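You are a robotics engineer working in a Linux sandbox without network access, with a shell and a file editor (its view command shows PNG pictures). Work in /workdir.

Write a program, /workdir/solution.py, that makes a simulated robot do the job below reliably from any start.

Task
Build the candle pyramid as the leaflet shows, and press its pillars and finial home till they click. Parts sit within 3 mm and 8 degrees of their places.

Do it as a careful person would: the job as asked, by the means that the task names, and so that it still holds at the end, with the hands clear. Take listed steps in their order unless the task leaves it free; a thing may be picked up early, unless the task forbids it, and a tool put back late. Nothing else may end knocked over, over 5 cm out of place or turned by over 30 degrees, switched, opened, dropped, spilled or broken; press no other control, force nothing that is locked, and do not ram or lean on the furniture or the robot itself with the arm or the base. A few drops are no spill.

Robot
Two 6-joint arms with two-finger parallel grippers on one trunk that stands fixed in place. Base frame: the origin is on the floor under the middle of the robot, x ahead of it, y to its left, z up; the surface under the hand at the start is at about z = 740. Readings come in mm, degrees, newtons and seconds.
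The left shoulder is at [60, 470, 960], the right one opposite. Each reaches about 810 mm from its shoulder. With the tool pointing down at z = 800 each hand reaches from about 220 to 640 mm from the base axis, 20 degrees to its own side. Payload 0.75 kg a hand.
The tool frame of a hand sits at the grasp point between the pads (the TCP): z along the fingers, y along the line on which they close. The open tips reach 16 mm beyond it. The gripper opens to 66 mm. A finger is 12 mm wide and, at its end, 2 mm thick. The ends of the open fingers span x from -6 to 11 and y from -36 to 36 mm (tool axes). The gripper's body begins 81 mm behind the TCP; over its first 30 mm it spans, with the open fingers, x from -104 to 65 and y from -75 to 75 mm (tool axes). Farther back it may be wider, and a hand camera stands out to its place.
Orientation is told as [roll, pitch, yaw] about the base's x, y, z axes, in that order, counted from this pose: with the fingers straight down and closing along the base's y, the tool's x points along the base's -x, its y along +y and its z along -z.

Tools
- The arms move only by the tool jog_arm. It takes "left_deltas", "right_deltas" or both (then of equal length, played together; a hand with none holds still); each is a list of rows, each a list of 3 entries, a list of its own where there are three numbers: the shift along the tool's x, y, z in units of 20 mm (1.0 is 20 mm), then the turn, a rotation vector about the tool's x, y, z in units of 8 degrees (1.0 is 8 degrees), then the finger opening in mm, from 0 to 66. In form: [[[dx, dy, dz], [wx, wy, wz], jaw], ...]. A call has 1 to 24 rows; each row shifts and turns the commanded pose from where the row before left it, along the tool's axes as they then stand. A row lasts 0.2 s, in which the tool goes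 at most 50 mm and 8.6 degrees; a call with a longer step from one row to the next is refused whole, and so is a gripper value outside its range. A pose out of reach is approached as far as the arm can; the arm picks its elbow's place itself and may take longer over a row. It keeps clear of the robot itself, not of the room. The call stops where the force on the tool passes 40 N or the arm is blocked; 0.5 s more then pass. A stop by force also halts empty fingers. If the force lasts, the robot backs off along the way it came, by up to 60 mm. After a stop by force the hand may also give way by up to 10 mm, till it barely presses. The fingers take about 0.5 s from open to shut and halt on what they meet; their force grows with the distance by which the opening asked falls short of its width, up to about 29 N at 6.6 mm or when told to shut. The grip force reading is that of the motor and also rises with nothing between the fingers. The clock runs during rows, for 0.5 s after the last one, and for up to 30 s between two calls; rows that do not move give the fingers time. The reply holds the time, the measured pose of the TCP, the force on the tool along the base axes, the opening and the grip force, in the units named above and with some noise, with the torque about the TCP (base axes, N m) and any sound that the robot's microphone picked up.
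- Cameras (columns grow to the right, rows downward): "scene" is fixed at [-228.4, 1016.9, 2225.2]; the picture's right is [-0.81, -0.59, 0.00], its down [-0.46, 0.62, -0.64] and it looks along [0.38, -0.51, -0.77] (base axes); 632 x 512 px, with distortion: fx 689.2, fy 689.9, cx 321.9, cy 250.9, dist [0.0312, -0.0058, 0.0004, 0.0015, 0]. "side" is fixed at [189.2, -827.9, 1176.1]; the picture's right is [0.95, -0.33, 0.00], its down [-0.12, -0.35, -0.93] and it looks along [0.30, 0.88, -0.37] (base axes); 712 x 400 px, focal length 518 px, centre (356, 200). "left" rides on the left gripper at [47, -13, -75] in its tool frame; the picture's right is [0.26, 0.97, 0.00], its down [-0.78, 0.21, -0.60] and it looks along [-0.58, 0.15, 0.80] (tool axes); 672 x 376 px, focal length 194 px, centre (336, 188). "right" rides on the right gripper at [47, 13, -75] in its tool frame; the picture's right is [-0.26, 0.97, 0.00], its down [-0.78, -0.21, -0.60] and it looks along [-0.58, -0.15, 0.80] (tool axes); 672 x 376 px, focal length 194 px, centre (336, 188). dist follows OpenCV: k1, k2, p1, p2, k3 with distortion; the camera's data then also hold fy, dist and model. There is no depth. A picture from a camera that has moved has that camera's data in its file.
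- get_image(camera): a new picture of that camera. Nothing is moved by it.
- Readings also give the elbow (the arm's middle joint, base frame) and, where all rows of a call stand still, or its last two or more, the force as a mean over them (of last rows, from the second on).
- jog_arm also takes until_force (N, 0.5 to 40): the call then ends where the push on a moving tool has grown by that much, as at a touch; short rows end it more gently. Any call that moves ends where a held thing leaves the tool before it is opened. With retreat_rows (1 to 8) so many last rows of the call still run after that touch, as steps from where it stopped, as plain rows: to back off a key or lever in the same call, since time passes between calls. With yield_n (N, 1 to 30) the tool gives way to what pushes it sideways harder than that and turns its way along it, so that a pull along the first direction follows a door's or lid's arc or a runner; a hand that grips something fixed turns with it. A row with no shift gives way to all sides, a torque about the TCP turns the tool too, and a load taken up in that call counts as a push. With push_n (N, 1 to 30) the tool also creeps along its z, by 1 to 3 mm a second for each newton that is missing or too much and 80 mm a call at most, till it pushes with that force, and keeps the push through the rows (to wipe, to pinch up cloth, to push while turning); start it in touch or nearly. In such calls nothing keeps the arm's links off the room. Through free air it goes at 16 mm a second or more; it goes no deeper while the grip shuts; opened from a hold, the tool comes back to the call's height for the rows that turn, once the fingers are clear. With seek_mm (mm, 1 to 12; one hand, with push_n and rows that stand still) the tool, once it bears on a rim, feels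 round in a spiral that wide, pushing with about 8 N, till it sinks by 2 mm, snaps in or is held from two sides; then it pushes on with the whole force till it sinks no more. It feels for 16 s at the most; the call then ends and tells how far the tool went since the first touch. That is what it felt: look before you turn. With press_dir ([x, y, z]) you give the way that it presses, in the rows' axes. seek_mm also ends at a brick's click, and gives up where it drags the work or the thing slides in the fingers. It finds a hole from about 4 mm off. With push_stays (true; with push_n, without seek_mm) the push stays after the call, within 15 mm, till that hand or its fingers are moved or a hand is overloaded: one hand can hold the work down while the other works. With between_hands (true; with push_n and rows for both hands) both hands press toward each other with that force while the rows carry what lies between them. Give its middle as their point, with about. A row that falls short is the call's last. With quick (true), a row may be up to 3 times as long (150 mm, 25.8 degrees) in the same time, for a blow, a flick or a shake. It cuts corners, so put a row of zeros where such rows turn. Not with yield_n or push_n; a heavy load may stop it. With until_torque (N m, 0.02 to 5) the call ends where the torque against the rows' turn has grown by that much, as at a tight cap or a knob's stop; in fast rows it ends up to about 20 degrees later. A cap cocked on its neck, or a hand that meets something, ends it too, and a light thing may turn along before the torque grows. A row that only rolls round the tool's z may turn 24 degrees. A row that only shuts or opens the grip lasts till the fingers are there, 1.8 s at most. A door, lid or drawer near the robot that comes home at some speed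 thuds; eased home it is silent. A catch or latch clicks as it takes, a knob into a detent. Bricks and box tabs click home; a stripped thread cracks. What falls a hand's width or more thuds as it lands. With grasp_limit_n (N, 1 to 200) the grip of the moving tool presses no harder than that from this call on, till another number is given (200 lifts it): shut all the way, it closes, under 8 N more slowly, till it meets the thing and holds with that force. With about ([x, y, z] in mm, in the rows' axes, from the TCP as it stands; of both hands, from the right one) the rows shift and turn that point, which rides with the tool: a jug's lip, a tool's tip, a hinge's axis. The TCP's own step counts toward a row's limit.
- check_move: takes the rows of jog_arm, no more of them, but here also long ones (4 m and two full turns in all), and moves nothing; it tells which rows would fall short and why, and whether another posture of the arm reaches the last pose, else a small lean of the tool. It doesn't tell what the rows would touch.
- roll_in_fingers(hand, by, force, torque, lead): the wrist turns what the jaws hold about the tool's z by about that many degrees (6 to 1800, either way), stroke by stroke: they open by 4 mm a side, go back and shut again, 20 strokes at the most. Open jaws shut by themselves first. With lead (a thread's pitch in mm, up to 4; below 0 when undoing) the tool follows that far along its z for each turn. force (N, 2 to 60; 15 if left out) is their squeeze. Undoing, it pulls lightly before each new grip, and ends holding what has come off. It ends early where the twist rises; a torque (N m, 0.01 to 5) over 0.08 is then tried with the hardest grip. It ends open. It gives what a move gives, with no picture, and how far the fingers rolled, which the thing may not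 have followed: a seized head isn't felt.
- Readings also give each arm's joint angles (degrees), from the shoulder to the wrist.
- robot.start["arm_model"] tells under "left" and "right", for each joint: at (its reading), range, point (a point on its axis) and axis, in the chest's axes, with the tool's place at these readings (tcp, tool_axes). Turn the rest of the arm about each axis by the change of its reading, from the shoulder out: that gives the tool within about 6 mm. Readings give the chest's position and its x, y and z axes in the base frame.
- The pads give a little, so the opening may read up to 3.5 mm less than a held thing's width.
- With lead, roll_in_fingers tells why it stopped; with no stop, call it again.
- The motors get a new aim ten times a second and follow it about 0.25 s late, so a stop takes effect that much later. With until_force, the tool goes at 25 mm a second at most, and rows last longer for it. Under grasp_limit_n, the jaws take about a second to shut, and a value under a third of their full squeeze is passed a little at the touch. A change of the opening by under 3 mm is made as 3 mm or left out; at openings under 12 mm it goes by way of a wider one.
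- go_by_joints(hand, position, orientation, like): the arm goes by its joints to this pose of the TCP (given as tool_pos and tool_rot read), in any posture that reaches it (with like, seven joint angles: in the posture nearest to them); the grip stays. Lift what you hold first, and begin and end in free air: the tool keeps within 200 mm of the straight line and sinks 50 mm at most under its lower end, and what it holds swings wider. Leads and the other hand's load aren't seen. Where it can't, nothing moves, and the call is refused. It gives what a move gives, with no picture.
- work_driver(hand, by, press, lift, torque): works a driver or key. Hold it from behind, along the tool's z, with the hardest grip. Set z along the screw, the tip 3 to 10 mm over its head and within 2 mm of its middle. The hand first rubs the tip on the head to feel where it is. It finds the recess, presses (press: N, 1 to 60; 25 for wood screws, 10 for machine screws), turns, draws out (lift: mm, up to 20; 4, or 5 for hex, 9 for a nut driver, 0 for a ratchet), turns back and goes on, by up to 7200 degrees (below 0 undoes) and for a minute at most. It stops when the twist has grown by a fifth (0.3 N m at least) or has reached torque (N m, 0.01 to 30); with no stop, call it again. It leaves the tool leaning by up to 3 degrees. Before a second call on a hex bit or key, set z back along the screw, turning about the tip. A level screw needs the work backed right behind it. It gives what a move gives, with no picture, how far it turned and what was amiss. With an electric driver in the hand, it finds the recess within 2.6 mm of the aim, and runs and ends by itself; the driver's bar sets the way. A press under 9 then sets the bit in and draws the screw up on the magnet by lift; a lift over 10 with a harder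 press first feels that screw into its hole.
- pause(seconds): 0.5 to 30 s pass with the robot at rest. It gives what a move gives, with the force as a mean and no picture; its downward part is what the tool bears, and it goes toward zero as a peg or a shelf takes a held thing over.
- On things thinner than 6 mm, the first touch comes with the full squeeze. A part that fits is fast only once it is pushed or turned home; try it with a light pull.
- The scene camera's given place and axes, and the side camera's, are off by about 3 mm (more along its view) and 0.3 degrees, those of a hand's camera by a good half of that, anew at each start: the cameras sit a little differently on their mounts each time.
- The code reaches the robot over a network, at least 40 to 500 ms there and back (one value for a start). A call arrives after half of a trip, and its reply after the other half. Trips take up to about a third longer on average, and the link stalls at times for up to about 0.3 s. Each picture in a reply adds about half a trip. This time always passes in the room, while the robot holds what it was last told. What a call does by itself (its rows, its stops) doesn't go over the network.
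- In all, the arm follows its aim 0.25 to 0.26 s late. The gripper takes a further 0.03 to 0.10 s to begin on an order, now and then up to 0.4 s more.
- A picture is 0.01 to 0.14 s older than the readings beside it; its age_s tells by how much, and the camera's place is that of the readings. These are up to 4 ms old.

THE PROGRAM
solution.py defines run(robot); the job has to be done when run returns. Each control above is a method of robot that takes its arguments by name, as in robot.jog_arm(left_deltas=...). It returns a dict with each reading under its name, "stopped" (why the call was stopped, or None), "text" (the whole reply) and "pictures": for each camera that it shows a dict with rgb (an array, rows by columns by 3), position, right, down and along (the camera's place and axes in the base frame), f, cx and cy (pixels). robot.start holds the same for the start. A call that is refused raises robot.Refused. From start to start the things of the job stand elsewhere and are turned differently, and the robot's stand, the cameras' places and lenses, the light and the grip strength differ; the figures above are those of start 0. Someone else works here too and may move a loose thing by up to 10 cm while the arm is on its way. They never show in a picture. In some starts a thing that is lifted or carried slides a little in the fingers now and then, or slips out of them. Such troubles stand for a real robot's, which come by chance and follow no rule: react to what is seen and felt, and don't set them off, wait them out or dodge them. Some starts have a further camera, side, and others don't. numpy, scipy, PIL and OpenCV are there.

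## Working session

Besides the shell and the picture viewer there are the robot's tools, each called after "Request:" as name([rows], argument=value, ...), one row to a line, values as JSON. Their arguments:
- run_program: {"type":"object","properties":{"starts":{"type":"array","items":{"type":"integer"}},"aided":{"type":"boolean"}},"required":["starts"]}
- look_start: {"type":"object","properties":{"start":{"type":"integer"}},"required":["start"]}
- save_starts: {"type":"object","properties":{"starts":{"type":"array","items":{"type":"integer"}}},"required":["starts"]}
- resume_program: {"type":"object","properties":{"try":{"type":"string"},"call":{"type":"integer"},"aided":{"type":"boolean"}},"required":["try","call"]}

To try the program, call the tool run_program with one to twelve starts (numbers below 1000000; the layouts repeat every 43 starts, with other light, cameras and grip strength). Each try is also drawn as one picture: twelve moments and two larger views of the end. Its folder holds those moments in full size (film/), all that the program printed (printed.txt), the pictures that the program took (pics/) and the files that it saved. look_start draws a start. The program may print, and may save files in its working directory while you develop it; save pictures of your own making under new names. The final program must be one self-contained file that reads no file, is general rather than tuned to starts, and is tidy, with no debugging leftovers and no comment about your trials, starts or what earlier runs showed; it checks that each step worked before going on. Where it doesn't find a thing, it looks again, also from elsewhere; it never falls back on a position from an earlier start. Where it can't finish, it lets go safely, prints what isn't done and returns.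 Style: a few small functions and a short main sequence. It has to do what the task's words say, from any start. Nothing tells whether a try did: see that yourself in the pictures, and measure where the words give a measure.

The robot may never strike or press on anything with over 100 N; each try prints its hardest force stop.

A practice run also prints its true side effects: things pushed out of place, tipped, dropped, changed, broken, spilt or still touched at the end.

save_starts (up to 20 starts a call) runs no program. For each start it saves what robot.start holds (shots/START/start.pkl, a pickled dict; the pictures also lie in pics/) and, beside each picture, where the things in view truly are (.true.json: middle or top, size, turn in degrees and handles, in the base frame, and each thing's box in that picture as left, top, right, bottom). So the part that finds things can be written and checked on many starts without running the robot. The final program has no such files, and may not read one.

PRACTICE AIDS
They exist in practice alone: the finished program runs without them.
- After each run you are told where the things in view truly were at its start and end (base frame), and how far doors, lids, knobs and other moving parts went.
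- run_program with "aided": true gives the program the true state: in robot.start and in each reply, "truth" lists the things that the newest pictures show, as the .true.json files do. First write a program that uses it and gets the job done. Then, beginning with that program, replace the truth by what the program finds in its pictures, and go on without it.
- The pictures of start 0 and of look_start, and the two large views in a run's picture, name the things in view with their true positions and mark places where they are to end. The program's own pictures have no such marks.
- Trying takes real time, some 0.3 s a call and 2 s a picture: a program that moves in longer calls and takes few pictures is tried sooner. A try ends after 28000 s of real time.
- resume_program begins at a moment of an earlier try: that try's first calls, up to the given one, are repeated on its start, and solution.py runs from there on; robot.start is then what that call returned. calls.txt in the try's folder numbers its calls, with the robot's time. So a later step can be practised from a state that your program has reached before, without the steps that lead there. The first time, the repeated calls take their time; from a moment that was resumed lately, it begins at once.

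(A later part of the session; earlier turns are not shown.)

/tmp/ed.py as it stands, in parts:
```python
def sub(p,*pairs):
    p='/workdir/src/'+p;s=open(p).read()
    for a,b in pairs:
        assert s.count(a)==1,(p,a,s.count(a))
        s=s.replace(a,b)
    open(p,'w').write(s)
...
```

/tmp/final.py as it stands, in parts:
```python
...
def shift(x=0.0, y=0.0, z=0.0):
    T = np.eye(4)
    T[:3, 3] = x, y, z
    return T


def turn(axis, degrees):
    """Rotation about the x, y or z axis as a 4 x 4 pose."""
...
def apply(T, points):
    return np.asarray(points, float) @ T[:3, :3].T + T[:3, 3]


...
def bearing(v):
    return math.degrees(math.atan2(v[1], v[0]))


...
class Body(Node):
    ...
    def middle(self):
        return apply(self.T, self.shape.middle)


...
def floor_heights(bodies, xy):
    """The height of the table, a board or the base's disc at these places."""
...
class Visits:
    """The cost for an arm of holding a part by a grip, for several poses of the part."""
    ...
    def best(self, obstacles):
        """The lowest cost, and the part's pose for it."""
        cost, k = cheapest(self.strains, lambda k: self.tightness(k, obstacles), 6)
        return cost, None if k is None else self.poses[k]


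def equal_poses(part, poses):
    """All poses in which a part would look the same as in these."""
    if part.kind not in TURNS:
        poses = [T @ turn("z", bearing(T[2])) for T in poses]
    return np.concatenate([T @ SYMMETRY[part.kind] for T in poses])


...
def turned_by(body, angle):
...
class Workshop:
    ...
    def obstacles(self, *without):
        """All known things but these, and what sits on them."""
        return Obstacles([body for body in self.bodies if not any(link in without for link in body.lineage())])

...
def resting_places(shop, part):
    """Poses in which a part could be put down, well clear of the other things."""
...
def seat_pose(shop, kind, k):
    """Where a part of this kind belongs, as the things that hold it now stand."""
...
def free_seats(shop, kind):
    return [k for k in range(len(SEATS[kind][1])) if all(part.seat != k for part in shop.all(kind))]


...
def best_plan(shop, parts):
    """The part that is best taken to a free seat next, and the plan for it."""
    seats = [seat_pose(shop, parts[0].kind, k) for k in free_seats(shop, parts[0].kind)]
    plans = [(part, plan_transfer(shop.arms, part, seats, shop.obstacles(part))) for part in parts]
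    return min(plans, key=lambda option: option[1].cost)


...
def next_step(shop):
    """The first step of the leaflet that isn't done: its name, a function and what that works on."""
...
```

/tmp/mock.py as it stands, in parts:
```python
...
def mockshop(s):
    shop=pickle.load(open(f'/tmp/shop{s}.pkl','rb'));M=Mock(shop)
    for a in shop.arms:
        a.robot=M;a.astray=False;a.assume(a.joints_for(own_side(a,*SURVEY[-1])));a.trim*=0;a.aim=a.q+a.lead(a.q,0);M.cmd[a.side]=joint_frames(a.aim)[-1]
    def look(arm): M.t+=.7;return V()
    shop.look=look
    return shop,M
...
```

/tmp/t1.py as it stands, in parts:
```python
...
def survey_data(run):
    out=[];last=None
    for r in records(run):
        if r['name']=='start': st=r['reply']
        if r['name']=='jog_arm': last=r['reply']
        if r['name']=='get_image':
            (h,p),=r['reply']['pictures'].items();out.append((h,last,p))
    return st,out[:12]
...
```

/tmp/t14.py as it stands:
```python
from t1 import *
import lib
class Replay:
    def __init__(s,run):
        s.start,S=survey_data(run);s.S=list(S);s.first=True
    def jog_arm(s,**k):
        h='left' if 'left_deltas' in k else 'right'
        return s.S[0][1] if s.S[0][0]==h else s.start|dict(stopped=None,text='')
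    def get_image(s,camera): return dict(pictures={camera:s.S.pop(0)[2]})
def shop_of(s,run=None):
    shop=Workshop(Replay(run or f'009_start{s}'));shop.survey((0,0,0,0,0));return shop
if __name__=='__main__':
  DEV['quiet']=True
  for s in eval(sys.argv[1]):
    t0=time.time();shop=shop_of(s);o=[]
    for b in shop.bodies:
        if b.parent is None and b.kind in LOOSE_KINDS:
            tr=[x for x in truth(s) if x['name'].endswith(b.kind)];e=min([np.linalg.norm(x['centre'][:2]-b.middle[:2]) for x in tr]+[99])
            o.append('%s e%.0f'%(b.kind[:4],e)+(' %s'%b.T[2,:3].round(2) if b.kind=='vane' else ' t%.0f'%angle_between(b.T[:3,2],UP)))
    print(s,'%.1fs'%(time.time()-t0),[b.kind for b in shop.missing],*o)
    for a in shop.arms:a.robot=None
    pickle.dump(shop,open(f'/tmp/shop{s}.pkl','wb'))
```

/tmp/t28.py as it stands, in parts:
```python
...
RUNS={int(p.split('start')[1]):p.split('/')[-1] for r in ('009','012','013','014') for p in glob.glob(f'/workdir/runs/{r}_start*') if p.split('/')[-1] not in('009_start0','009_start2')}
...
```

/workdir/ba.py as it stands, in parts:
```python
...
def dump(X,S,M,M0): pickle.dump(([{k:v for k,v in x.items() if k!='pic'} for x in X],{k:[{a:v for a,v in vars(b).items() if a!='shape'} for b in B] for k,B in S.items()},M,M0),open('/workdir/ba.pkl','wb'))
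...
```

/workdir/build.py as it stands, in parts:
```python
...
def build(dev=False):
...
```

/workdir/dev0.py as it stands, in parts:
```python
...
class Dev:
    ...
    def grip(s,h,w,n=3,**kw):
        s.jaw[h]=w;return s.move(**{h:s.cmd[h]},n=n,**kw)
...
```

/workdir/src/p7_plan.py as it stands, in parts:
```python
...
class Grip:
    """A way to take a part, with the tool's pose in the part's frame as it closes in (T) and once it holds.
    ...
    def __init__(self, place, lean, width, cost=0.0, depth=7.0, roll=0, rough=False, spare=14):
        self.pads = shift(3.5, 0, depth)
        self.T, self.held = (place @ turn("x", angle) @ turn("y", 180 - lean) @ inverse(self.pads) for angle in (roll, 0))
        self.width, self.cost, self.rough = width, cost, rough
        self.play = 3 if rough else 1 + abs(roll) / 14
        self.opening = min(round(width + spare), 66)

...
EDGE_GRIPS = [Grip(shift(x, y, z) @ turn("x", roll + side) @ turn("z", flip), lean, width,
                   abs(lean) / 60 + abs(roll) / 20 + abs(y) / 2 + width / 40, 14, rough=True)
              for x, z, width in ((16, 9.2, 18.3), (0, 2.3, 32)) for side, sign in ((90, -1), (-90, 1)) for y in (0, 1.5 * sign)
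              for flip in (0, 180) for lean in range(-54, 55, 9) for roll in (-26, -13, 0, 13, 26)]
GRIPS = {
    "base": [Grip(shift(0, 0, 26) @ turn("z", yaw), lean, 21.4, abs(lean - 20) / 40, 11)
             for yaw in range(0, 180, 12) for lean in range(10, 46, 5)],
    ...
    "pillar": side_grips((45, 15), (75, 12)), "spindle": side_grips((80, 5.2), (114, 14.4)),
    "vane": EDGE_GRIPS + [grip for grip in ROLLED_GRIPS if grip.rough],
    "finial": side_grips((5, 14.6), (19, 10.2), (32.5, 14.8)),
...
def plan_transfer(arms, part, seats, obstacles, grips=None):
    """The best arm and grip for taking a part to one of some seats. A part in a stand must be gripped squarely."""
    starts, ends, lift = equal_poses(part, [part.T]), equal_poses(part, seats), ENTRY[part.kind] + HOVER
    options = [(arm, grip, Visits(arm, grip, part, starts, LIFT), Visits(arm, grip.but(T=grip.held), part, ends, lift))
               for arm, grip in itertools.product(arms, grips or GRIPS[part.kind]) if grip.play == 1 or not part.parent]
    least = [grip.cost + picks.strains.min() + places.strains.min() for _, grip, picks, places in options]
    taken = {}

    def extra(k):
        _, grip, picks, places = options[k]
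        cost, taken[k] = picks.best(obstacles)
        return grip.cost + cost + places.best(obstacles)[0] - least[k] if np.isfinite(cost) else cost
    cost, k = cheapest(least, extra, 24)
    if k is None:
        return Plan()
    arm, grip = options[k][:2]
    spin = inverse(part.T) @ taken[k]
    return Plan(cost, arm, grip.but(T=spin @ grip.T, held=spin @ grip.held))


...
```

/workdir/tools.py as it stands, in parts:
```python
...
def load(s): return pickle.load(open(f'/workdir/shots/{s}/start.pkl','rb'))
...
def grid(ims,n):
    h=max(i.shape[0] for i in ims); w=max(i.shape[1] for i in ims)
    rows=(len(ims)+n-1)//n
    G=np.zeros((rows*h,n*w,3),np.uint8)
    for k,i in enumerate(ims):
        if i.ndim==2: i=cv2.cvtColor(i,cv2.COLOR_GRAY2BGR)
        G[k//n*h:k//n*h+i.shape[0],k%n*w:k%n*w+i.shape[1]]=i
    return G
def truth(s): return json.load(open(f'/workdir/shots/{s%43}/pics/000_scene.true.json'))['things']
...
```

```bash
sleep 560; cat /tmp/m1.txt /tmp/m2.txt
```

```text
12.6   handier 20 of 48 2.5 2.57 18.3
14.8   rotor 30 3.3109315948242894
15.8   rotor 60 3.416458820824911
18.6 TROUBLE vane 6 no grip would do
20.6 TROUBLE vane 6 no grip would do
22.6 TROUBLE vane 6 no grip would do
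24.7 TROUBLE vane 6 no grip would do
== 1 vane 6 cpu 25 sim 604 calls 291 [413.79 -23.83]
9.4   handier 14 of 48 2.3 inf None
10.5   handier 48 of 48 2.3 inf None
16.7   handier 9 of 48 2.6 inf None
17.7   handier 48 of 48 2.6 inf None
23.3   handier 7 of 48 2.7 inf None
24.3   handier 48 of 48 2.7 inf None
28.8   handier 2 of 48 5.8 inf None
29.8   handier 48 of 48 5.8 inf None
34.2   handier 2 of 48 5.8 inf None
35.2   handier 48 of 48 5.8 inf None
39.2   handier 1 of 48 6.4 inf None
40.3   handier 48 of 48 6.4 inf None
40.3 TROUBLE vane 6 no grip would do
44.0   handier 1 of 48 6.4 inf None
45.0   handier 48 of 48 6.4 inf None
45.0 TROUBLE vane 6 no grip would do
48.8   handier 1 of 48 6.4 inf None
49.8   handier 48 of 48 6.4 inf None
49.8 TROUBLE vane 6 no grip would do
53.7   handier 1 of 48 6.4 inf None
54.7   handier 48 of 48 6.4 inf None
54.7 TROUBLE vane 6 no grip would do
== 2 vane 6 cpu 55 sim 556 calls 269 [401.87  53.85]
== 3 None cpu 10 sim 627 calls 304 [359.87  29.88]
8.9   handier 16 of 48 2.4 3.05 18.3
13.4   handier 15 of 48 2.4 2.67 18.3
24.2   handier 13 of 24 2.1 2.04 14.6
== 4 None cpu 25 sim 673 calls 330 [359.85  83.84]
12.1   handier 17 of 48 2.4 2.91 18.3
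25.4   handier 19 of 24 2.0 0.91 14.8
== 5 None cpu 28 sim 666 calls 322 [408.    24.19]
10.4   handier 17 of 48 2.6 inf None
11.3   handier 48 of 48 2.6 inf None
15.2   handier 2 of 48 2.7 inf None
16.1   handier 48 of 48 2.7 inf None
20.0   handier 2 of 48 2.7 inf None
20.9   handier 48 of 48 2.7 inf None
21.5   rotor 30 3.3081708938686374
25.6   handier 18 of 48 2.6 inf None
26.5   handier 48 of 48 2.6 inf None
30.1   handier 2 of 48 2.8 inf None
31.0   handier 48 of 48 2.8 inf None
31.5   rotor -60 3.392293877294814
35.1   handier 2 of 48 2.8 inf None
36.0   handier 48 of 48 2.8 inf None
39.6   handier 2 of 48 2.8 inf None
40.5   handier 48 of 48 2.8 inf None
40.5 TROUBLE vane 6 no grip would do
43.8   handier 2 of 48 2.8 inf None
44.7   handier 48 of 48 2.8 inf None
44.7 TROUBLE vane 6 no grip would do
48.1   handier 2 of 48 2.8 inf None
49.0   handier 48 of 48 2.8 inf None
49.0 TROUBLE vane 6 no grip would do
52.6   handier 2 of 48 2.8 inf None
53.6   handier 48 of 48 2.8 inf None
53.6 TROUBLE vane 6 no grip would do
== 6 vane 6 cpu 54 sim 578 calls 281 [413.96 -17.96]
12.6   handier 18 of 48 2.4 3.67 18.3
27.4   handier 14 of 24 2.1 0.88 14.8
== 7 None cpu 30 sim 682 calls 326 [359.87  59.87]
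== 8 None cpu 13 sim 627 calls 302 [348.02 -17.73]
11.6   handier 10 of 48 2.6 2.87 18.3
30.0   handier 13 of 24 2.1 2.46 14.6
== 9 None cpu 31 sim 669 calls 322 [408.11  24.17]
12.6   handier 14 of 48 2.5 5.12 18.3
26.8   handier 12 of 24 2.1 1.66 14.6
== 10 None cpu 28 sim 691 calls 325 [414.11  72.28]
11.4   handier 18 of 48 2.5 2.37 18.3
17.0   handier 16 of 48 2.3 2.35 18.3
21.8   rotor -30 3.3854128096311245
33.3   handier 14 of 24 2.1 0.82 14.8
== 11 None cpu 34 sim 698 calls 340 [408.16  47.93]
11.7   handier 7 of 48 2.6 1.99 18.3
== 12 None cpu 17 sim 667 calls 314 [354.1   30.03]
13.2   rotor 30 3.3762094950029717
23.3   handier 18 of 24 2.0 0.97 14.6
== 13 None cpu 24 sim 650 calls 317 [407.78  23.98]
13.9   handier 7 of 48 2.5 inf None
13.9   handier 48 of 48 2.5 inf None
13.9 TROUBLE vane 6 no grip would do
16.8   handier 7 of 48 2.5 inf None
16.8   handier 48 of 48 2.5 inf None
16.8 TROUBLE vane 6 no grip would do
19.5   handier 7 of 48 2.5 inf None
19.6   handier 48 of 48 2.5 inf None
19.6 TROUBLE vane 6 no grip would do
22.3   handier 7 of 48 2.5 inf None
22.3   handier 48 of 48 2.5 inf None
22.3 TROUBLE vane 6 no grip would do
== 14 vane 6 cpu 22 sim 554 calls 269 [407.71  66.01]
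11.3   handier 18 of 48 2.4 2.34 18.3
16.4 TROUBLE vane 6 no grip would do
18.7 TROUBLE vane 6 no grip would do
21.0 TROUBLE vane 6 no grip would do
23.3 TROUBLE vane 6 no grip would do
== 15 vane 6 cpu 23 sim 585 calls 279 [408.03  24.02]
9.6   rotor 30 3.350729526516776
== 16 None cpu 11 sim 647 calls 310 [414.21  41.99]
10.2   rotor 60 3.400273783958311
11.4   rotor 120 3.390554355582924
12.0   rotor 60 3.390594713678662
20.9   handier 17 of 24 2.0 0.73 14.8
== 17 None cpu 22 sim 702 calls 334 [408.04 -23.77]
11.5   handier 22 of 48 2.4 13.18 18.3
12.4   handier 48 of 48 2.4 13.67 18.3
14.6   rotor 30 3.35640327536671
15.6   rotor 60 3.4037708010651615
25.1   handier 15 of 24 2.1 2.28 14.6
== 18 None cpu 27 sim 703 calls 336 [408.05 -12.05]
10.6   handier 14 of 48 2.5 inf None
11.6   handier 48 of 48 2.5 inf None
16.5   handier 14 of 48 2.5 inf None
17.5   handier 48 of 48 2.5 inf None
24.3   rotor 30 3.347280510130327
28.3   handier 11 of 48 3.7 inf None
29.3   handier 48 of 48 3.7 inf None
32.6   rotor -60 3.772704707586472
36.7   handier 16 of 48 3.1 inf None
37.6   handier 48 of 48 3.1 inf None
40.2 TROUBLE vane 6 no grip would do
42.5 TROUBLE vane 6 no grip would do
44.7 TROUBLE vane 6 no grip would do
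47.0 TROUBLE vane 6 no grip would do
== 19 vane 6 cpu 47 sim 580 calls 281 [407.84 -41.95]
== 20 None cpu 11 sim 621 calls 302 [407.83  24.03]
10.9   handier 16 of 48 2.4 3.32 18.3
16.3   handier 14 of 48 2.4 inf None
17.2   handier 48 of 48 2.4 8.25 18.3
21.4   handier 14 of 48 2.4 2.43 18.3
24.4   rotor 60 3.448184415251356
26.6 TROUBLE vane 6 no grip would do
28.4 TROUBLE vane 6 no grip would do
30.3 TROUBLE vane 6 no grip would do
32.3 TROUBLE vane 6 no grip would do
== 22 vane 6 cpu 32 sim 633 calls 305 [467.73  24.23]
7.1   handier 6 of 24 1.9 inf None
7.8   handier 24 of 24 1.9 inf None
7.8 TROUBLE fir 1 no grip would do
14.2   handier 6 of 24 1.9 inf None
14.9   handier 24 of 24 1.9 inf None
14.9 TROUBLE fir 1 no grip would do
21.4   handier 6 of 24 1.9 inf None
22.1   handier 24 of 24 1.9 inf None
22.1 TROUBLE fir 1 no grip would do
28.7   handier 6 of 24 1.9 inf None
29.5   handier 24 of 24 1.9 inf None
29.5 TROUBLE fir 1 no grip would do
== 23 fir 1 cpu 29 sim 48 calls 24 [360.06  54.  ]
12.4   handier 10 of 48 2.6 2.15 18.3
24.3   handier 11 of 24 2.2 1.64 14.6
== 24 None cpu 25 sim 664 calls 322 [353.72  24.03]
8.9   handier 14 of 48 2.4 4.52 18.3
20.4   handier 14 of 24 2.0 1.51 14.6
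== 25 None cpu 21 sim 680 calls 324 [407.92  42.05]
== 26 None cpu 12 sim 638 calls 304 [359.97  42.11]
11.1   handier 15 of 48 2.4 2.98 18.3
13.7   rotor 30 3.3783744810208365
14.6   rotor 30 3.360995921702191
25.6   handier 16 of 24 2.0 inf None
27.3   handier 24 of 24 2.0 inf None
27.3 TROUBLE finial 1 no grip would do
38.3   handier 16 of 24 2.0 inf None
40.1   handier 24 of 24 2.0 inf None
40.1 TROUBLE finial 1 no grip would do
51.2   handier 16 of 24 2.0 inf None
52.9   handier 24 of 24 2.0 inf None
52.9 TROUBLE finial 1 no grip would do
64.2   handier 16 of 24 2.0 inf None
65.9   handier 24 of 24 2.0 inf None
65.9 TROUBLE finial 1 no grip would do
== 27 finial 1 cpu 66 sim 625 calls 304 [413.71   0.19]
13.3   handier 7 of 48 2.6 3.66 18.3
27.6   handier 12 of 24 2.1 0.9 14.8
== 28 None cpu 29 sim 685 calls 325 [395.64  29.93]
9.7   rotor 30 3.3132667016573274
== 29 None cpu 11 sim 628 calls 308 [414.38  47.99]
== 30 None cpu 14 sim 631 calls 301 [413.86  72.12]
== 31 None cpu 13 sim 642 calls 305 [407.98  71.95]
11.3   rotor 30 3.3205539970422726
13.0   rotor -60 3.4955518581902787
== 32 None cpu 15 sim 658 calls 315 [402.17 -23.81]
11.2   handier 14 of 48 2.5 inf None
12.3   handier 48 of 48 2.5 inf None
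18.5   handier 14 of 48 2.6 inf None
19.5   handier 48 of 48 2.6 inf None
25.3   handier 13 of 48 2.9 inf None
26.3   handier 48 of 48 2.9 inf None
36.3 TROUBLE vane 6 no grip would do
38.9 TROUBLE vane 6 no grip would do
41.6 TROUBLE vane 6 no grip would do
44.3 TROUBLE vane 6 no grip would do
== 33 vane 6 cpu 44 sim 558 calls 267 [407.89  24.2 ]
12.0   rotor 30 3.3642575689296335
12.8   rotor 30 3.3152001777664255
24.4   handier 16 of 24 2.1 1.7 14.8
== 34 None cpu 26 sim 687 calls 328 [407.87 -11.98]
13.7   handier 17 of 48 2.4 3.09 18.3
19.7   handier 12 of 48 2.9 3.04 18.3
== 35 None cpu 23 sim 673 calls 324 [354.03  77.98]
24.9   handier 15 of 24 2.1 1.1 14.6
== 36 None cpu 26 sim 639 calls 312 [360.04  23.85]
10.8   handier 14 of 48 2.6 5.58 18.3
15.1   rotor -30 3.3178767819758948
25.9   handier 19 of 24 2.0 1.48 14.8
== 37 None cpu 27 sim 704 calls 333 [413.72   5.7 ]
8.9   rotor 60 3.3938766493175376
11.6 TROUBLE vane 6 no grip would do
13.8 TROUBLE vane 6 no grip would do
16.0 TROUBLE vane 6 no grip would do
18.2 TROUBLE vane 6 no grip would do
== 38 vane 6 cpu 18 sim 570 calls 277 [407.89 -24.  ]
9.9   handier 16 of 48 2.4 2.57 18.3
== 39 None cpu 15 sim 649 calls 313 [359.8    6.03]
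11.4   handier 15 of 48 2.4 2.59 18.3
16.7   handier 10 of 48 2.6 2.44 18.3
30.0   handier 11 of 24 2.2 1.49 14.8
== 40 None cpu 32 sim 700 calls 333 [359.69  30.11]
21.3   handier 14 of 24 2.1 2.61 10.2
== 41 None cpu 23 sim 654 calls 311 [359.98   6.28]
== 42 None cpu 11 sim 624 calls 302 [360.03  11.83]
```

```bash
cd /tmp && export OMP_NUM_THREADS=1 OPENBLAS_NUM_THREADS=1 && cat m1.txt | tail -3; cat > t40.py <<'EOF'
from mock import *
lib.G["log"]=lambda *a:None;lib.G["TRIES"]=4
import pickle
class Stop(Exception): pass
def rec(shop,s):
    for a in shop.arms: a.robot=None
    del shop.look
    pickle.dump(shop,open(f'/tmp/stuck{S}.pkl','wb'));raise Stop
lib.G['recover']=rec
for S in eval(sys.argv[1]):
    shop,M=mockshop(S)
    try: build(shop);print(S,'ok')
    except Stop: print(S,'stuck')
EOF
(python3 t40.py "[1,2,6,14,15,19]" &  python3 t40.py "[22,23,27,33,38]"; wait)
```

```text
11.4   handier 13 of 48 2.4 2.35 18.3
28.9   handier 14 of 24 2.0 1.06 14.6
== 21 None cpu 30 sim 680 calls 326 [371.79  29.83]
22 stuck
23 stuck
27 stuck
33 stuck
38 stuck
1 stuck
2 stuck
6 stuck
14 stuck
15 stuck
19 stuck
```

```bash
cd /tmp && cat sh.py; cat t14.py | head -40
```

```text
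import sys;sys.path.insert(0,'/workdir')
from vt import *
from rec import records
import pickle,time,lib
@functools.cache
def looks(run):
    out={};pic=None
    for r in records(run):
        if r['name']=='get_image': pic=list(r['reply']['pictures'].values())[0]
        if r['name']=='note' and r['what']=='look':
            v=View(pic,r['gain']);v.T=r['T'];v.note=r;v.bodies=[Body(k,T) for k,T,_,_ in r['bodies']];v.sc=[s for _,_,s,_ in r['bodies']];out[r['n']]=v
    return out
def draw(v,k=2,box=None,gamma=.7,label=''):
    want=[i for i,s in enumerate(v.sc) if s is not None];E=Edges(v,v.bodies,want)
    tr=soft_match(*E.evidence(v),np.zeros(len(E.uv)),.8)[1]
    im=overlay(v,E,k,box,np.clip(tr*1.5,0,1),gamma);cv2.putText(im,label,(5,20),0,.7,(0,255,255),2);return im
def show(items,k=1.6,box=(40,376,100,572),n=2,name='a'):
    cv2.imwrite(f'/workdir/v/{name}.png',grid([draw(looks(run)[c],k,box,label=f'{run[-7:]} {c}') for run,c in items],n))
if __name__=='__main__':
    run=sys.argv[1];show([(f'{run}_start{s}',c) for s,c in eval(sys.argv[2])],*eval(sys.argv[3]) if len(sys.argv)>3 else ())
from t1 import *
import lib
class Replay:
    def __init__(s,run):
        s.start,S=survey_data(run);s.S=list(S);s.first=True
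    def jog_arm(s,**k):
        h='left' if 'left_deltas' in k else 'right'
        return s.S[0][1] if s.S[0][0]==h else s.start|dict(stopped=None,text='')
    def get_image(s,camera): return dict(pictures={camera:s.S.pop(0)[2]})
def shop_of(s,run=None):
    shop=Workshop(Replay(run or f'009_start{s}'));shop.survey((0,0,0,0,0));return shop
if __name__=='__main__':
  DEV['quiet']=True
  for s in eval(sys.argv[1]):
    t0=time.time();shop=shop_of(s);o=[]
    for b in shop.bodies:
        if b.parent is None and b.kind in LOOSE_KINDS:
            tr=[x for x in truth(s) if x['name'].endswith(b.kind)];e=min([np.linalg.norm(x['centre'][:2]-b.middle[:2]) for x in tr]+[99])
            o.append('%s e%.0f'%(b.kind[:4],e)+(' %s'%b.T[2,:3].round(2) if b.kind=='vane' else ' t%.0f'%angle_between(b.T[:3,2],UP)))
    print(s,'%.1fs'%(time.time()-t0),[b.kind for b in shop.missing],*o)
    for a in shop.arms:a.robot=None
    pickle.dump(shop,open(f'/tmp/shop{s}.pkl','wb'))
```

```bash
cd /tmp && export OMP_NUM_THREADS=1 OPENBLAS_NUM_THREADS=1 && cat > t41.py <<'EOF'
from mock import *
lib.G["log"]=lambda *a:None
def top(shop,name,k=1.1,marks=()):
    im=np.full((int(620*k),int(1300*k),3),200,np.uint8)
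    def px(p): return np.c_[(650-p[:,1])*k,(800-p[:,0])*k]
    cv2.polylines(im,[px(shop.outline).astype(np.int32)],True,(0,0,0))
    S=[(c,apply(b.T,r.reshape(-1,3))) for b in shop.bodies for c,r in b.shape.solids if b.kind!='leaflet']
    for c,p in sorted(S,key=lambda s:s[1][:,2].max()):
        h=cv2.convexHull(px(p).astype(np.int32));cv2.fillConvexPoly(im,h,tuple(lib.RGB[c][::-1]));cv2.polylines(im,[h],True,(0,0,0))
    cv2.putText(im,name,(10,30),0,1,(0,0,255),2);return im
if __name__=='__main__':
  ims=[]
  for s in eval(sys.argv[1]):
    shop=pickle.load(open(f'/tmp/stuck{s}.pkl','rb'));ims.append(top(shop,str(s),.62))
    name,act,parts=next_step(shop);p=parts[0];print(s,name,p.parent and p.parent.kind,p.middle.round(),p.T[2,:3].round(2),bearing(p.T[:3,0]))
    if p.kind=='vane':
        hub=shop.one('hub');o=[]
        for ang in range(-180,180,30):
            with turned_by(hub,ang):
                seats=[seat_pose(shop,'vane',k) for k in free_seats(shop,'vane')];ob=shop.obstacles(p)
                c=min(g.cost+Visits(a,g.but(T=g.held),p,equal_poses(p,seats),34).best(ob)[0] for a in shop.arms for g in ROOT_GRIPS)
                o.append('%d:%.1f/%.1f'%(bearing(seats[0][:3,0]),c,best_plan(shop,parts)[1].cost))
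        print('  ',*o)
  cv2.imwrite('/workdir/v/a.png',grid(ims,2))
EOF
python3 t41.py "[1,2,6,14,15,19,22,23,27,33,38]"
```

```text
1 vane 6 left board [645. 334. 770.] [-0. -0.  1.] -88.50474087117617
   135:2.0/10.4 165:2.1/9.3 -164:2.1/inf -134:2.0/inf -104:2.0/inf -74:2.1/inf -44:3.2/inf -14:5.5/inf 15:5.1/inf 45:5.1/inf 75:2.1/inf 105:2.0/9.8
2 vane 6 None [668. 510. 749.] [ 0.06 -0.96  0.26] 90.5228501296806
   71:2.1/inf 101:2.0/inf 131:1.9/inf 161:2.0/inf -168:2.1/inf -138:1.9/inf -108:1.9/inf -78:2.1/inf -48:4.6/inf -18:4.6/inf 11:4.6/inf 41:2.2/inf
6 vane 6 None [ 717. -200.  738.] [ 0.2  -0.8   0.57] -96.77295770450468
   78:2.1/inf 108:2.0/inf 138:2.0/inf 168:2.1/inf -161:2.1/inf -131:2.0/inf -101:2.0/inf -71:2.1/inf -41:6.4/inf -11:5.9/inf 18:5.3/inf 48:5.1/inf
14 vane 6 left board [657. 426. 770.] [-0.  0.  1.] -94.99786393084966
   89:2.1/inf 119:2.0/inf 149:2.0/inf -180:2.1/inf -149:2.0/inf -119:2.0/inf -90:2.1/inf -60:4.6/inf -30:4.6/inf 0:4.6/inf 30:2.9/inf 60:2.2/inf
15 vane 6 left board [657. 337. 770.] [-0. -0.  1.] -91.64526481644023
   -149:2.0/inf -119:2.0/inf -89:2.1/inf -59:2.5/inf -29:5.1/inf 0:5.3/inf 30:6.1/inf 60:2.2/inf 90:2.1/inf 120:2.0/inf 150:2.0/inf -179:2.1/inf
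19 vane 6 None [647.  99. 754.] [ 0.14 -0.97  0.22] 42.672369029398006
   59:3.4/inf 89:2.0/inf 119:1.9/inf 150:1.9/inf -179:2.1/inf -149:1.9/inf -120:1.9/inf -90:2.0/inf -60:2.1/inf -30:5.0/inf 0:4.9/inf 30:4.8/inf
22 vane 6 left board [683. 374. 770.] [ 0. -0.  1.] -89.75404244006924
   144:2.0/inf 174:2.1/inf -155:2.0/inf -125:2.0/inf -95:2.1/inf -65:inf/inf -35:inf/inf -5:inf/inf 24:inf/inf 54:inf/inf 84:2.1/inf 114:2.0/inf
23 fir 1 None [616. -70. 768.] [-0. -0.  1.] -1.1660431830214504
27 finial 1 None [557. 113. 748.] [1. 0. 0.] -21.15224014079553
33 vane 6 None [660. 385. 752.] [ 0.2  -0.98  0.02] -106.26090774650504
   52:2.3/inf 82:2.1/inf 112:2.0/inf 142:2.0/inf 172:2.1/inf -157:2.0/inf -127:2.0/inf -97:2.0/inf -67:2.2/inf -37:5.1/inf -7:5.2/inf 22:5.7/inf
38 vane 6 left board [643. 301. 770.] [0. 0. 1.] -96.64068149932301
   138:1.9/inf 168:2.0/inf -161:2.0/inf -131:1.9/inf -101:2.0/inf -71:2.1/inf -41:3.2/inf -11:5.2/inf 18:5.0/inf 48:4.9/inf 78:2.0/inf 108:1.9/inf
```

View /workdir/v/a.png

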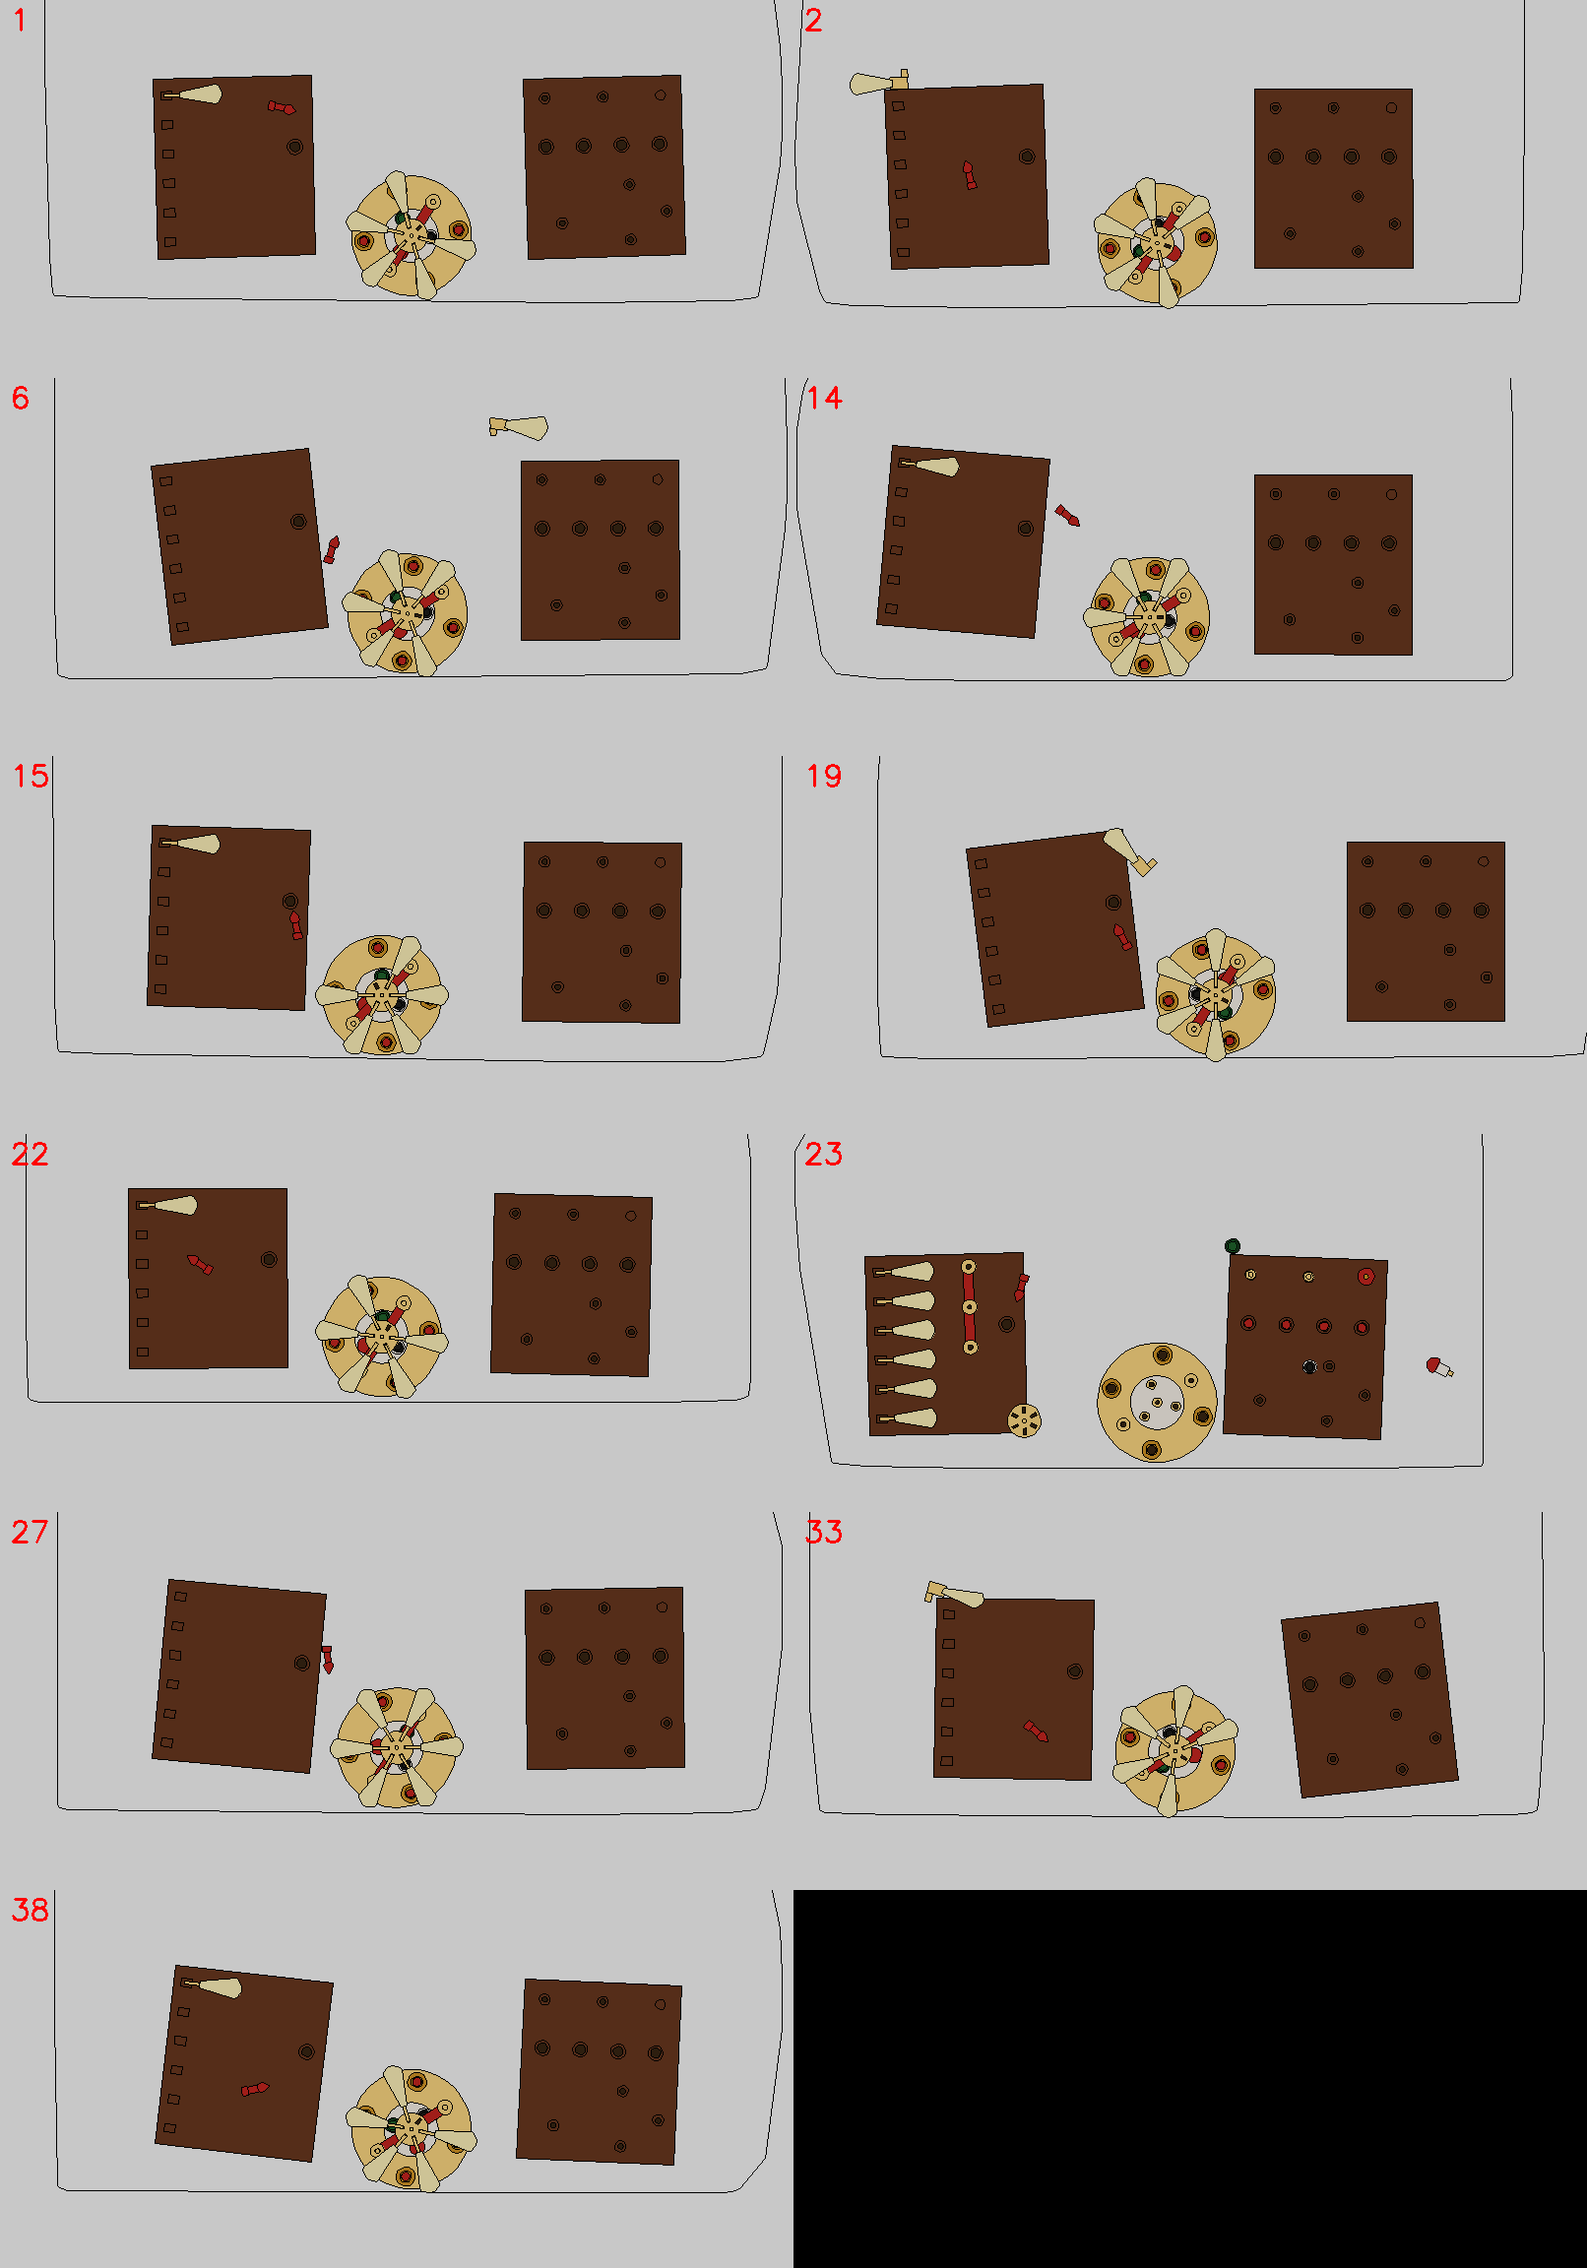

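```bash
cd /tmp && export OMP_NUM_THREADS=1 OPENBLAS_NUM_THREADS=1 && cat ed.py; python3 - <<'EOF'
from ed import *
sub('p7_plan.py',
('''GRIPS = {
    "base"''','''TAB_GRIPS = [Grip(shift(0.9, y * side, -8.5) @ turn("x", -90 * side) @ turn("z", flip), lean, 9.6, 1 + abs(lean) / 60 + y / 2, 14,
                  rough=True, spare=10)
             for side in (1, -1) for y in (0, 1.5) for flip in (90, -90) for lean in range(-81, 82, 9)]
END_GRIPS = [Grip(shift(10.6, 0.8, 12.9) @ turn("z", 90 * sign), sign * lean, 28.8, 2 + abs(lean - 39) / 20, 15.6, rough=True, spare=10)
             for sign in (1, -1) for lean in range(27, 52, 6)]
GRIPS = {
    "base"'''),
('''"vane": EDGE_GRIPS + [grip''','''"vane": EDGE_GRIPS + TAB_GRIPS + END_GRIPS + [grip'''),
('''        self.play = 3 if rough else 1 + abs(roll) / 14
''','''        self.play, self.square = 3 if rough else 1 + abs(roll) / 14, not roll
'''),
("if grip.play == 1 or not part.parent]","if grip.square or not part.parent]"),
)
EOF
cat > t42.py <<'EOF'
from mock import *
lib.G["log"]=lambda *a:None
for s in eval(sys.argv[1]):
    shop=pickle.load(open(f'/tmp/stuck{s}.pkl','rb'))
    name,act,parts=next_step(shop);p=parts[0];places=resting_places(shop,p);ob=shop.obstacles(p)
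    o=[]
    for n in ('EDGE_GRIPS','TAB_GRIPS','END_GRIPS'):
        pl=plan_transfer(shop.arms,p,places,ob,lib.G[n]);o.append('%s %.1f'%(n,pl.cost)+(' %s %s'%(pl.arm.side,(p.T@pl.grip.T)[:3,2]) if pl.arm else ''))
    print(s,*o)
EOF
python3 t42.py "[1,2,6,14,15,19,22,33,38]"
```

```text
def sub(p,*pairs):
    p='/workdir/src/'+p;s=open(p).read()
    for a,b in pairs:
        assert s.count(a)==1,(p,a,s.count(a))
        s=s.replace(a,b)
    open(p,'w').write(s)
def between(p,a,b,new):
    p='/workdir/src/'+p;s=open(p).read();i=s.index(a);j=s.index(b,i) if b else len(s)
    open(p,'w').write(s[:i]+new+s[j:])
1 EDGE_GRIPS inf TAB_GRIPS inf END_GRIPS 4.4 left [ 0.45  0.01 -0.89]
2 EDGE_GRIPS inf TAB_GRIPS 5.5 left [ 0.2   0.06 -0.98] END_GRIPS inf
6 EDGE_GRIPS inf TAB_GRIPS inf END_GRIPS inf
14 EDGE_GRIPS inf TAB_GRIPS inf END_GRIPS 4.5 left [ 0.45 -0.04 -0.89]
15 EDGE_GRIPS inf TAB_GRIPS inf END_GRIPS 4.4 left [ 0.45 -0.01 -0.89]
19 EDGE_GRIPS inf TAB_GRIPS 8.9 left [ 0.45 -0.31 -0.84] END_GRIPS 4.4 left [ 0.45 -0.31 -0.84]
22 EDGE_GRIPS inf TAB_GRIPS inf END_GRIPS 4.4 left [ 0.45  0.   -0.89]
33 EDGE_GRIPS inf TAB_GRIPS 11.8 left [ 0.12 -0.24 -0.96] END_GRIPS inf
38 EDGE_GRIPS inf TAB_GRIPS inf END_GRIPS 4.5 left [ 0.45 -0.05 -0.89]
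```

```bash
cd /tmp && export OMP_NUM_THREADS=1 OPENBLAS_NUM_THREADS=1 && cat > t43.py <<'EOF'
from mock import *
for s in range(1,43):
    shop=pickle.load(open(f'/tmp/shop{s}.pkl','rb'));o=[]
    for b in shop.bodies:
        if b.parent is None and b.kind in LOOSE_KINDS[1:]:
            v=apply(b.T,b.shape.vertices);low=(v[:,2]-floor_heights([x for x in shop.bodies if x.kind.endswith('board')],v[:,:2])).min()
            tr=[x for x in truth(s) if x['name'].endswith(b.kind)];e=min([(np.linalg.norm(x['centre'][:2]-b.middle[:2]),tuple((b.middle-x['centre']).round())) for x in tr]+[(99,0)])
            if abs(low)>3: o.append('%s low %.1f at %s e %s'%(b.kind,low,b.middle.round(),e[1]))
    if o: print(s,*o,sep=' | ')
EOF
python3 t43.py; ls /workdir/runs | grep "start6$"
```

```text
6 | vane low -23.1 at [ 717. -200.  738.] e 0
9 | hub low -8.2 at [386. 289. 761.] e (3.0, -3.0, -1.0)
012_start6
```

```bash
cd /tmp && export OMP_NUM_THREADS=1 OPENBLAS_NUM_THREADS=1 && cat t28.py; cat t1.py | head -30; python3 - <<'EOF'
from mock import *
for x in truth(6): print(x['name'],np.round(x['centre']))
shop=pickle.load(open('/tmp/shop6.pkl','rb'))
for b in shop.bodies: print(b.kind,b.parent and b.parent.kind,b.middle.round())
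EOF
ls /workdir/shots/6/ /workdir/shots/6/pics
```

```text
from t14 import *
import glob
RUNS={int(p.split('start')[1]):p.split('/')[-1] for r in ('009','012','013','014') for p in glob.glob(f'/workdir/runs/{r}_start*') if p.split('/')[-1] not in('009_start0','009_start2')}
if __name__=='__main__':
  DEV['quiet']=True
  for s in eval(sys.argv[1]):
    if s not in RUNS: continue
    t0=time.time()
    try: shop=shop_of(s,RUNS[s])
    except Trouble as e: print(s,e);continue
    o=[]
    for b in shop.bodies:
        if b.parent is None and b.kind in LOOSE_KINDS:
            tr=[x for x in truth(s) if x['name'].endswith(b.kind)];e=min([np.linalg.norm(x['centre'][:2]-b.middle[:2]) for x in tr]+[99]);t=angle_between(b.T[:3,2],UP)
            if b.kind=='vane': o.append('V(%d,%d h%d %s)'%(*b.middle[:2],bearing(b.T[:3,0]),b.T[2,:3].round(1)))
            elif b.kind=='finial': o.append('F(%d,%d h%d t%d)'%(*b.middle[:2],bearing(b.T[:3,2]),t))
            elif e>4 or t>4: o.append('%s e%.0f t%.0f'%(b.kind[:4],e,t))
    print(s,'%.0fs'%(time.time()-t0),[b.kind for b in shop.missing] or '',*o,flush=True)
    for a in shop.arms:a.robot=None
    pickle.dump(shop,open(f'/tmp/shop{s}.pkl','wb'))
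import sys; sys.path.insert(0,'/workdir')
from vt import *
from rec import records
import time
np.set_printoptions(precision=2,suppress=True,linewidth=200)
def survey_data(run):
    out=[];last=None
    for r in records(run):
        if r['name']=='start': st=r['reply']
        if r['name']=='jog_arm': last=r['reply']
        if r['name']=='get_image':
            (h,p),=r['reply']['pictures'].items();out.append((h,last,p))
    return st,out[:12]
class Fake:
    def get_image(s,camera): return dict(pictures={camera:s.pic})
if __name__=='__main__':
  for s in (1,4,5,7,11,18,21,22,35,37):
    st,S=survey_data(f'009_start{s}');R=Fake();R.start=st;B=Belief();arms={h:Arm(R,h,B) for h in SHOULDERS};V=[];t0=time.time()
    for h in arms: arms[h].gain=table_gain([p for k,_,p in S if k==h])
    for h,r,p in S:
        a=arms[h];a.read(r);v=View(p,a.gain);v.hand=[Body(f.kind,f.T) for f in a.fingers];V.append(v)
    sw=Sweep(V,[],levels=4);t1=time.time();tb={b.kind:b for b in truth_bodies(s)};o=[]
    for k in ('right board','left board','base','leaflet'):
        g=sw.guesses(k,2);o.append('%s %.2f/%.2f %s'%(k[0],g[0][0],g[-1][0],step_between(tb[k].T if k in tb else np.eye(4),g[0][1])[[0,1,5]].round()))
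    print(s,arms['left'].gain,arms['right'].gain,*o,'%.1f %.1f'%(t1-t0,time.time()-t1))
pyramid base [551. -55. 755.]
turntable [ 363. -253.  769.]
wooden fir [ 354. -361.  768.]
toadstool [ 452. -365.  770.]
snowman [ 487. -408.  774.]
pyramid candle [ 545. -240.  782.]
pyramid candle [ 545. -302.  782.]
pyramid candle [ 545. -364.  782.]
pyramid candle [ 545. -426.  782.]
brass spindle [ 627. -430.  817.]
yoke [581. 222. 761.]
rotor hub [402. 170. 762.]
vane [348. 385. 747.]
vane [438. 313. 766.]
vane [486. 318. 766.]
vane [534. 323. 766.]
base None [558. -54. 755.]
turntable None [ 371. -252.  768.]
hub None [408. 171. 763.]
vane None [354. 384. 748.]
vane left board [445. 314. 770.]
vane left board [492. 319. 770.]
vane left board [540. 324. 770.]
vane left board [588. 330. 770.]
vane None [ 717. -200.  738.]
fir None [ 362. -359.  768.]
toadstool None [ 461. -363.  771.]
snowman None [ 496. -406.  774.]
finial None [519. 106. 749.]
right board None [ 518. -333.  756.]
candle right board [ 553. -238.  783.]
candle right board [ 553. -300.  783.]
candle right board [ 554. -362.  783.]
candle right board [ 554. -424.  783.]
pillar right board [ 633. -238.  811.]
pillar right board [ 633. -333.  811.]
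spindle right board [ 636. -428.  816.]
left board None [523. 257. 752.]
yoke left board [588. 224. 761.]
leaflet None [810. -52. 855.]
/workdir/shots/6/:
pics
start.pkl

/workdir/shots/6/pics:
000_left.json
000_left.png
000_left.true.json
000_right.json
000_right.png
000_right.true.json
000_scene.json
000_scene.png
000_scene.true.json
000_side.json
000_side.png
000_side.true.json
```

```bash
cd /tmp && export OMP_NUM_THREADS=1 OPENBLAS_NUM_THREADS=1 && python3 - <<'EOF'
from t28 import *
st,S=survey_data(RUNS[6])
ims=[p['rgb'][...,::-1] for h,_,p in S if h=='left'][1:]
sc=cv2.imread('/workdir/shots/6/pics/000_scene.png')[100:476,:];sc=cv2.resize(sc,(672,376))
cv2.imwrite('/workdir/v/a.png',grid(ims+[sc],2))
shop=shop_of(6,RUNS[6])
EOF
```

```text
right board [0.54, 0.55, 0.69, 0.63, 0.64, 0.55]
left board [0.62, 0.64, 0.64, 0.67, 0.64, 0.54]
found base [559. -50. 757.] [-0. -0.  1.]
stand 0.0 [ 1.2   5.8  -1.32 10.42 -2.91 -3.71]
stand 0.75 [-0.05 -0.7  -1.05 -2.18  1.54  0.27]
stand 0.76 [-0.17 -0.66 -1.11 -2.28  1.44  0.32]
stand 0.74 [-0.12 -0.57 -1.4  -2.43  1.38  0.19]
stand 0.76 [-0.   -0.36 -2.69 -2.21  0.52  0.06]
stand 0.0 [-3.83  5.65 -1.34  8.37  1.36 -7.88]
found turntable [ 371. -252.  768.] [0.01 0.   1.  ]
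found hub [408. 171. 763.] [ 0. -0.  1.]
  twin vane 0.73 0.66 -1.11
found vane [354. 384. 748.] [-0.21 -0.64  0.74]
  twin vane 0.45 0.49 0.52
found vane [ 717. -200.  738.] [ 0.2  -0.8   0.57]
found fir [ 362. -359.  768.] [0. 0. 1.]
found toadstool [ 461. -363.  771.] [-0. -0.  1.]
found snowman [ 496. -406.  774.] [ 0.   -0.01  1.  ]
  twin finial 0.63 0.5 -1.31
found finial [519. 106. 749.] [ 1.  0. -0.]
```

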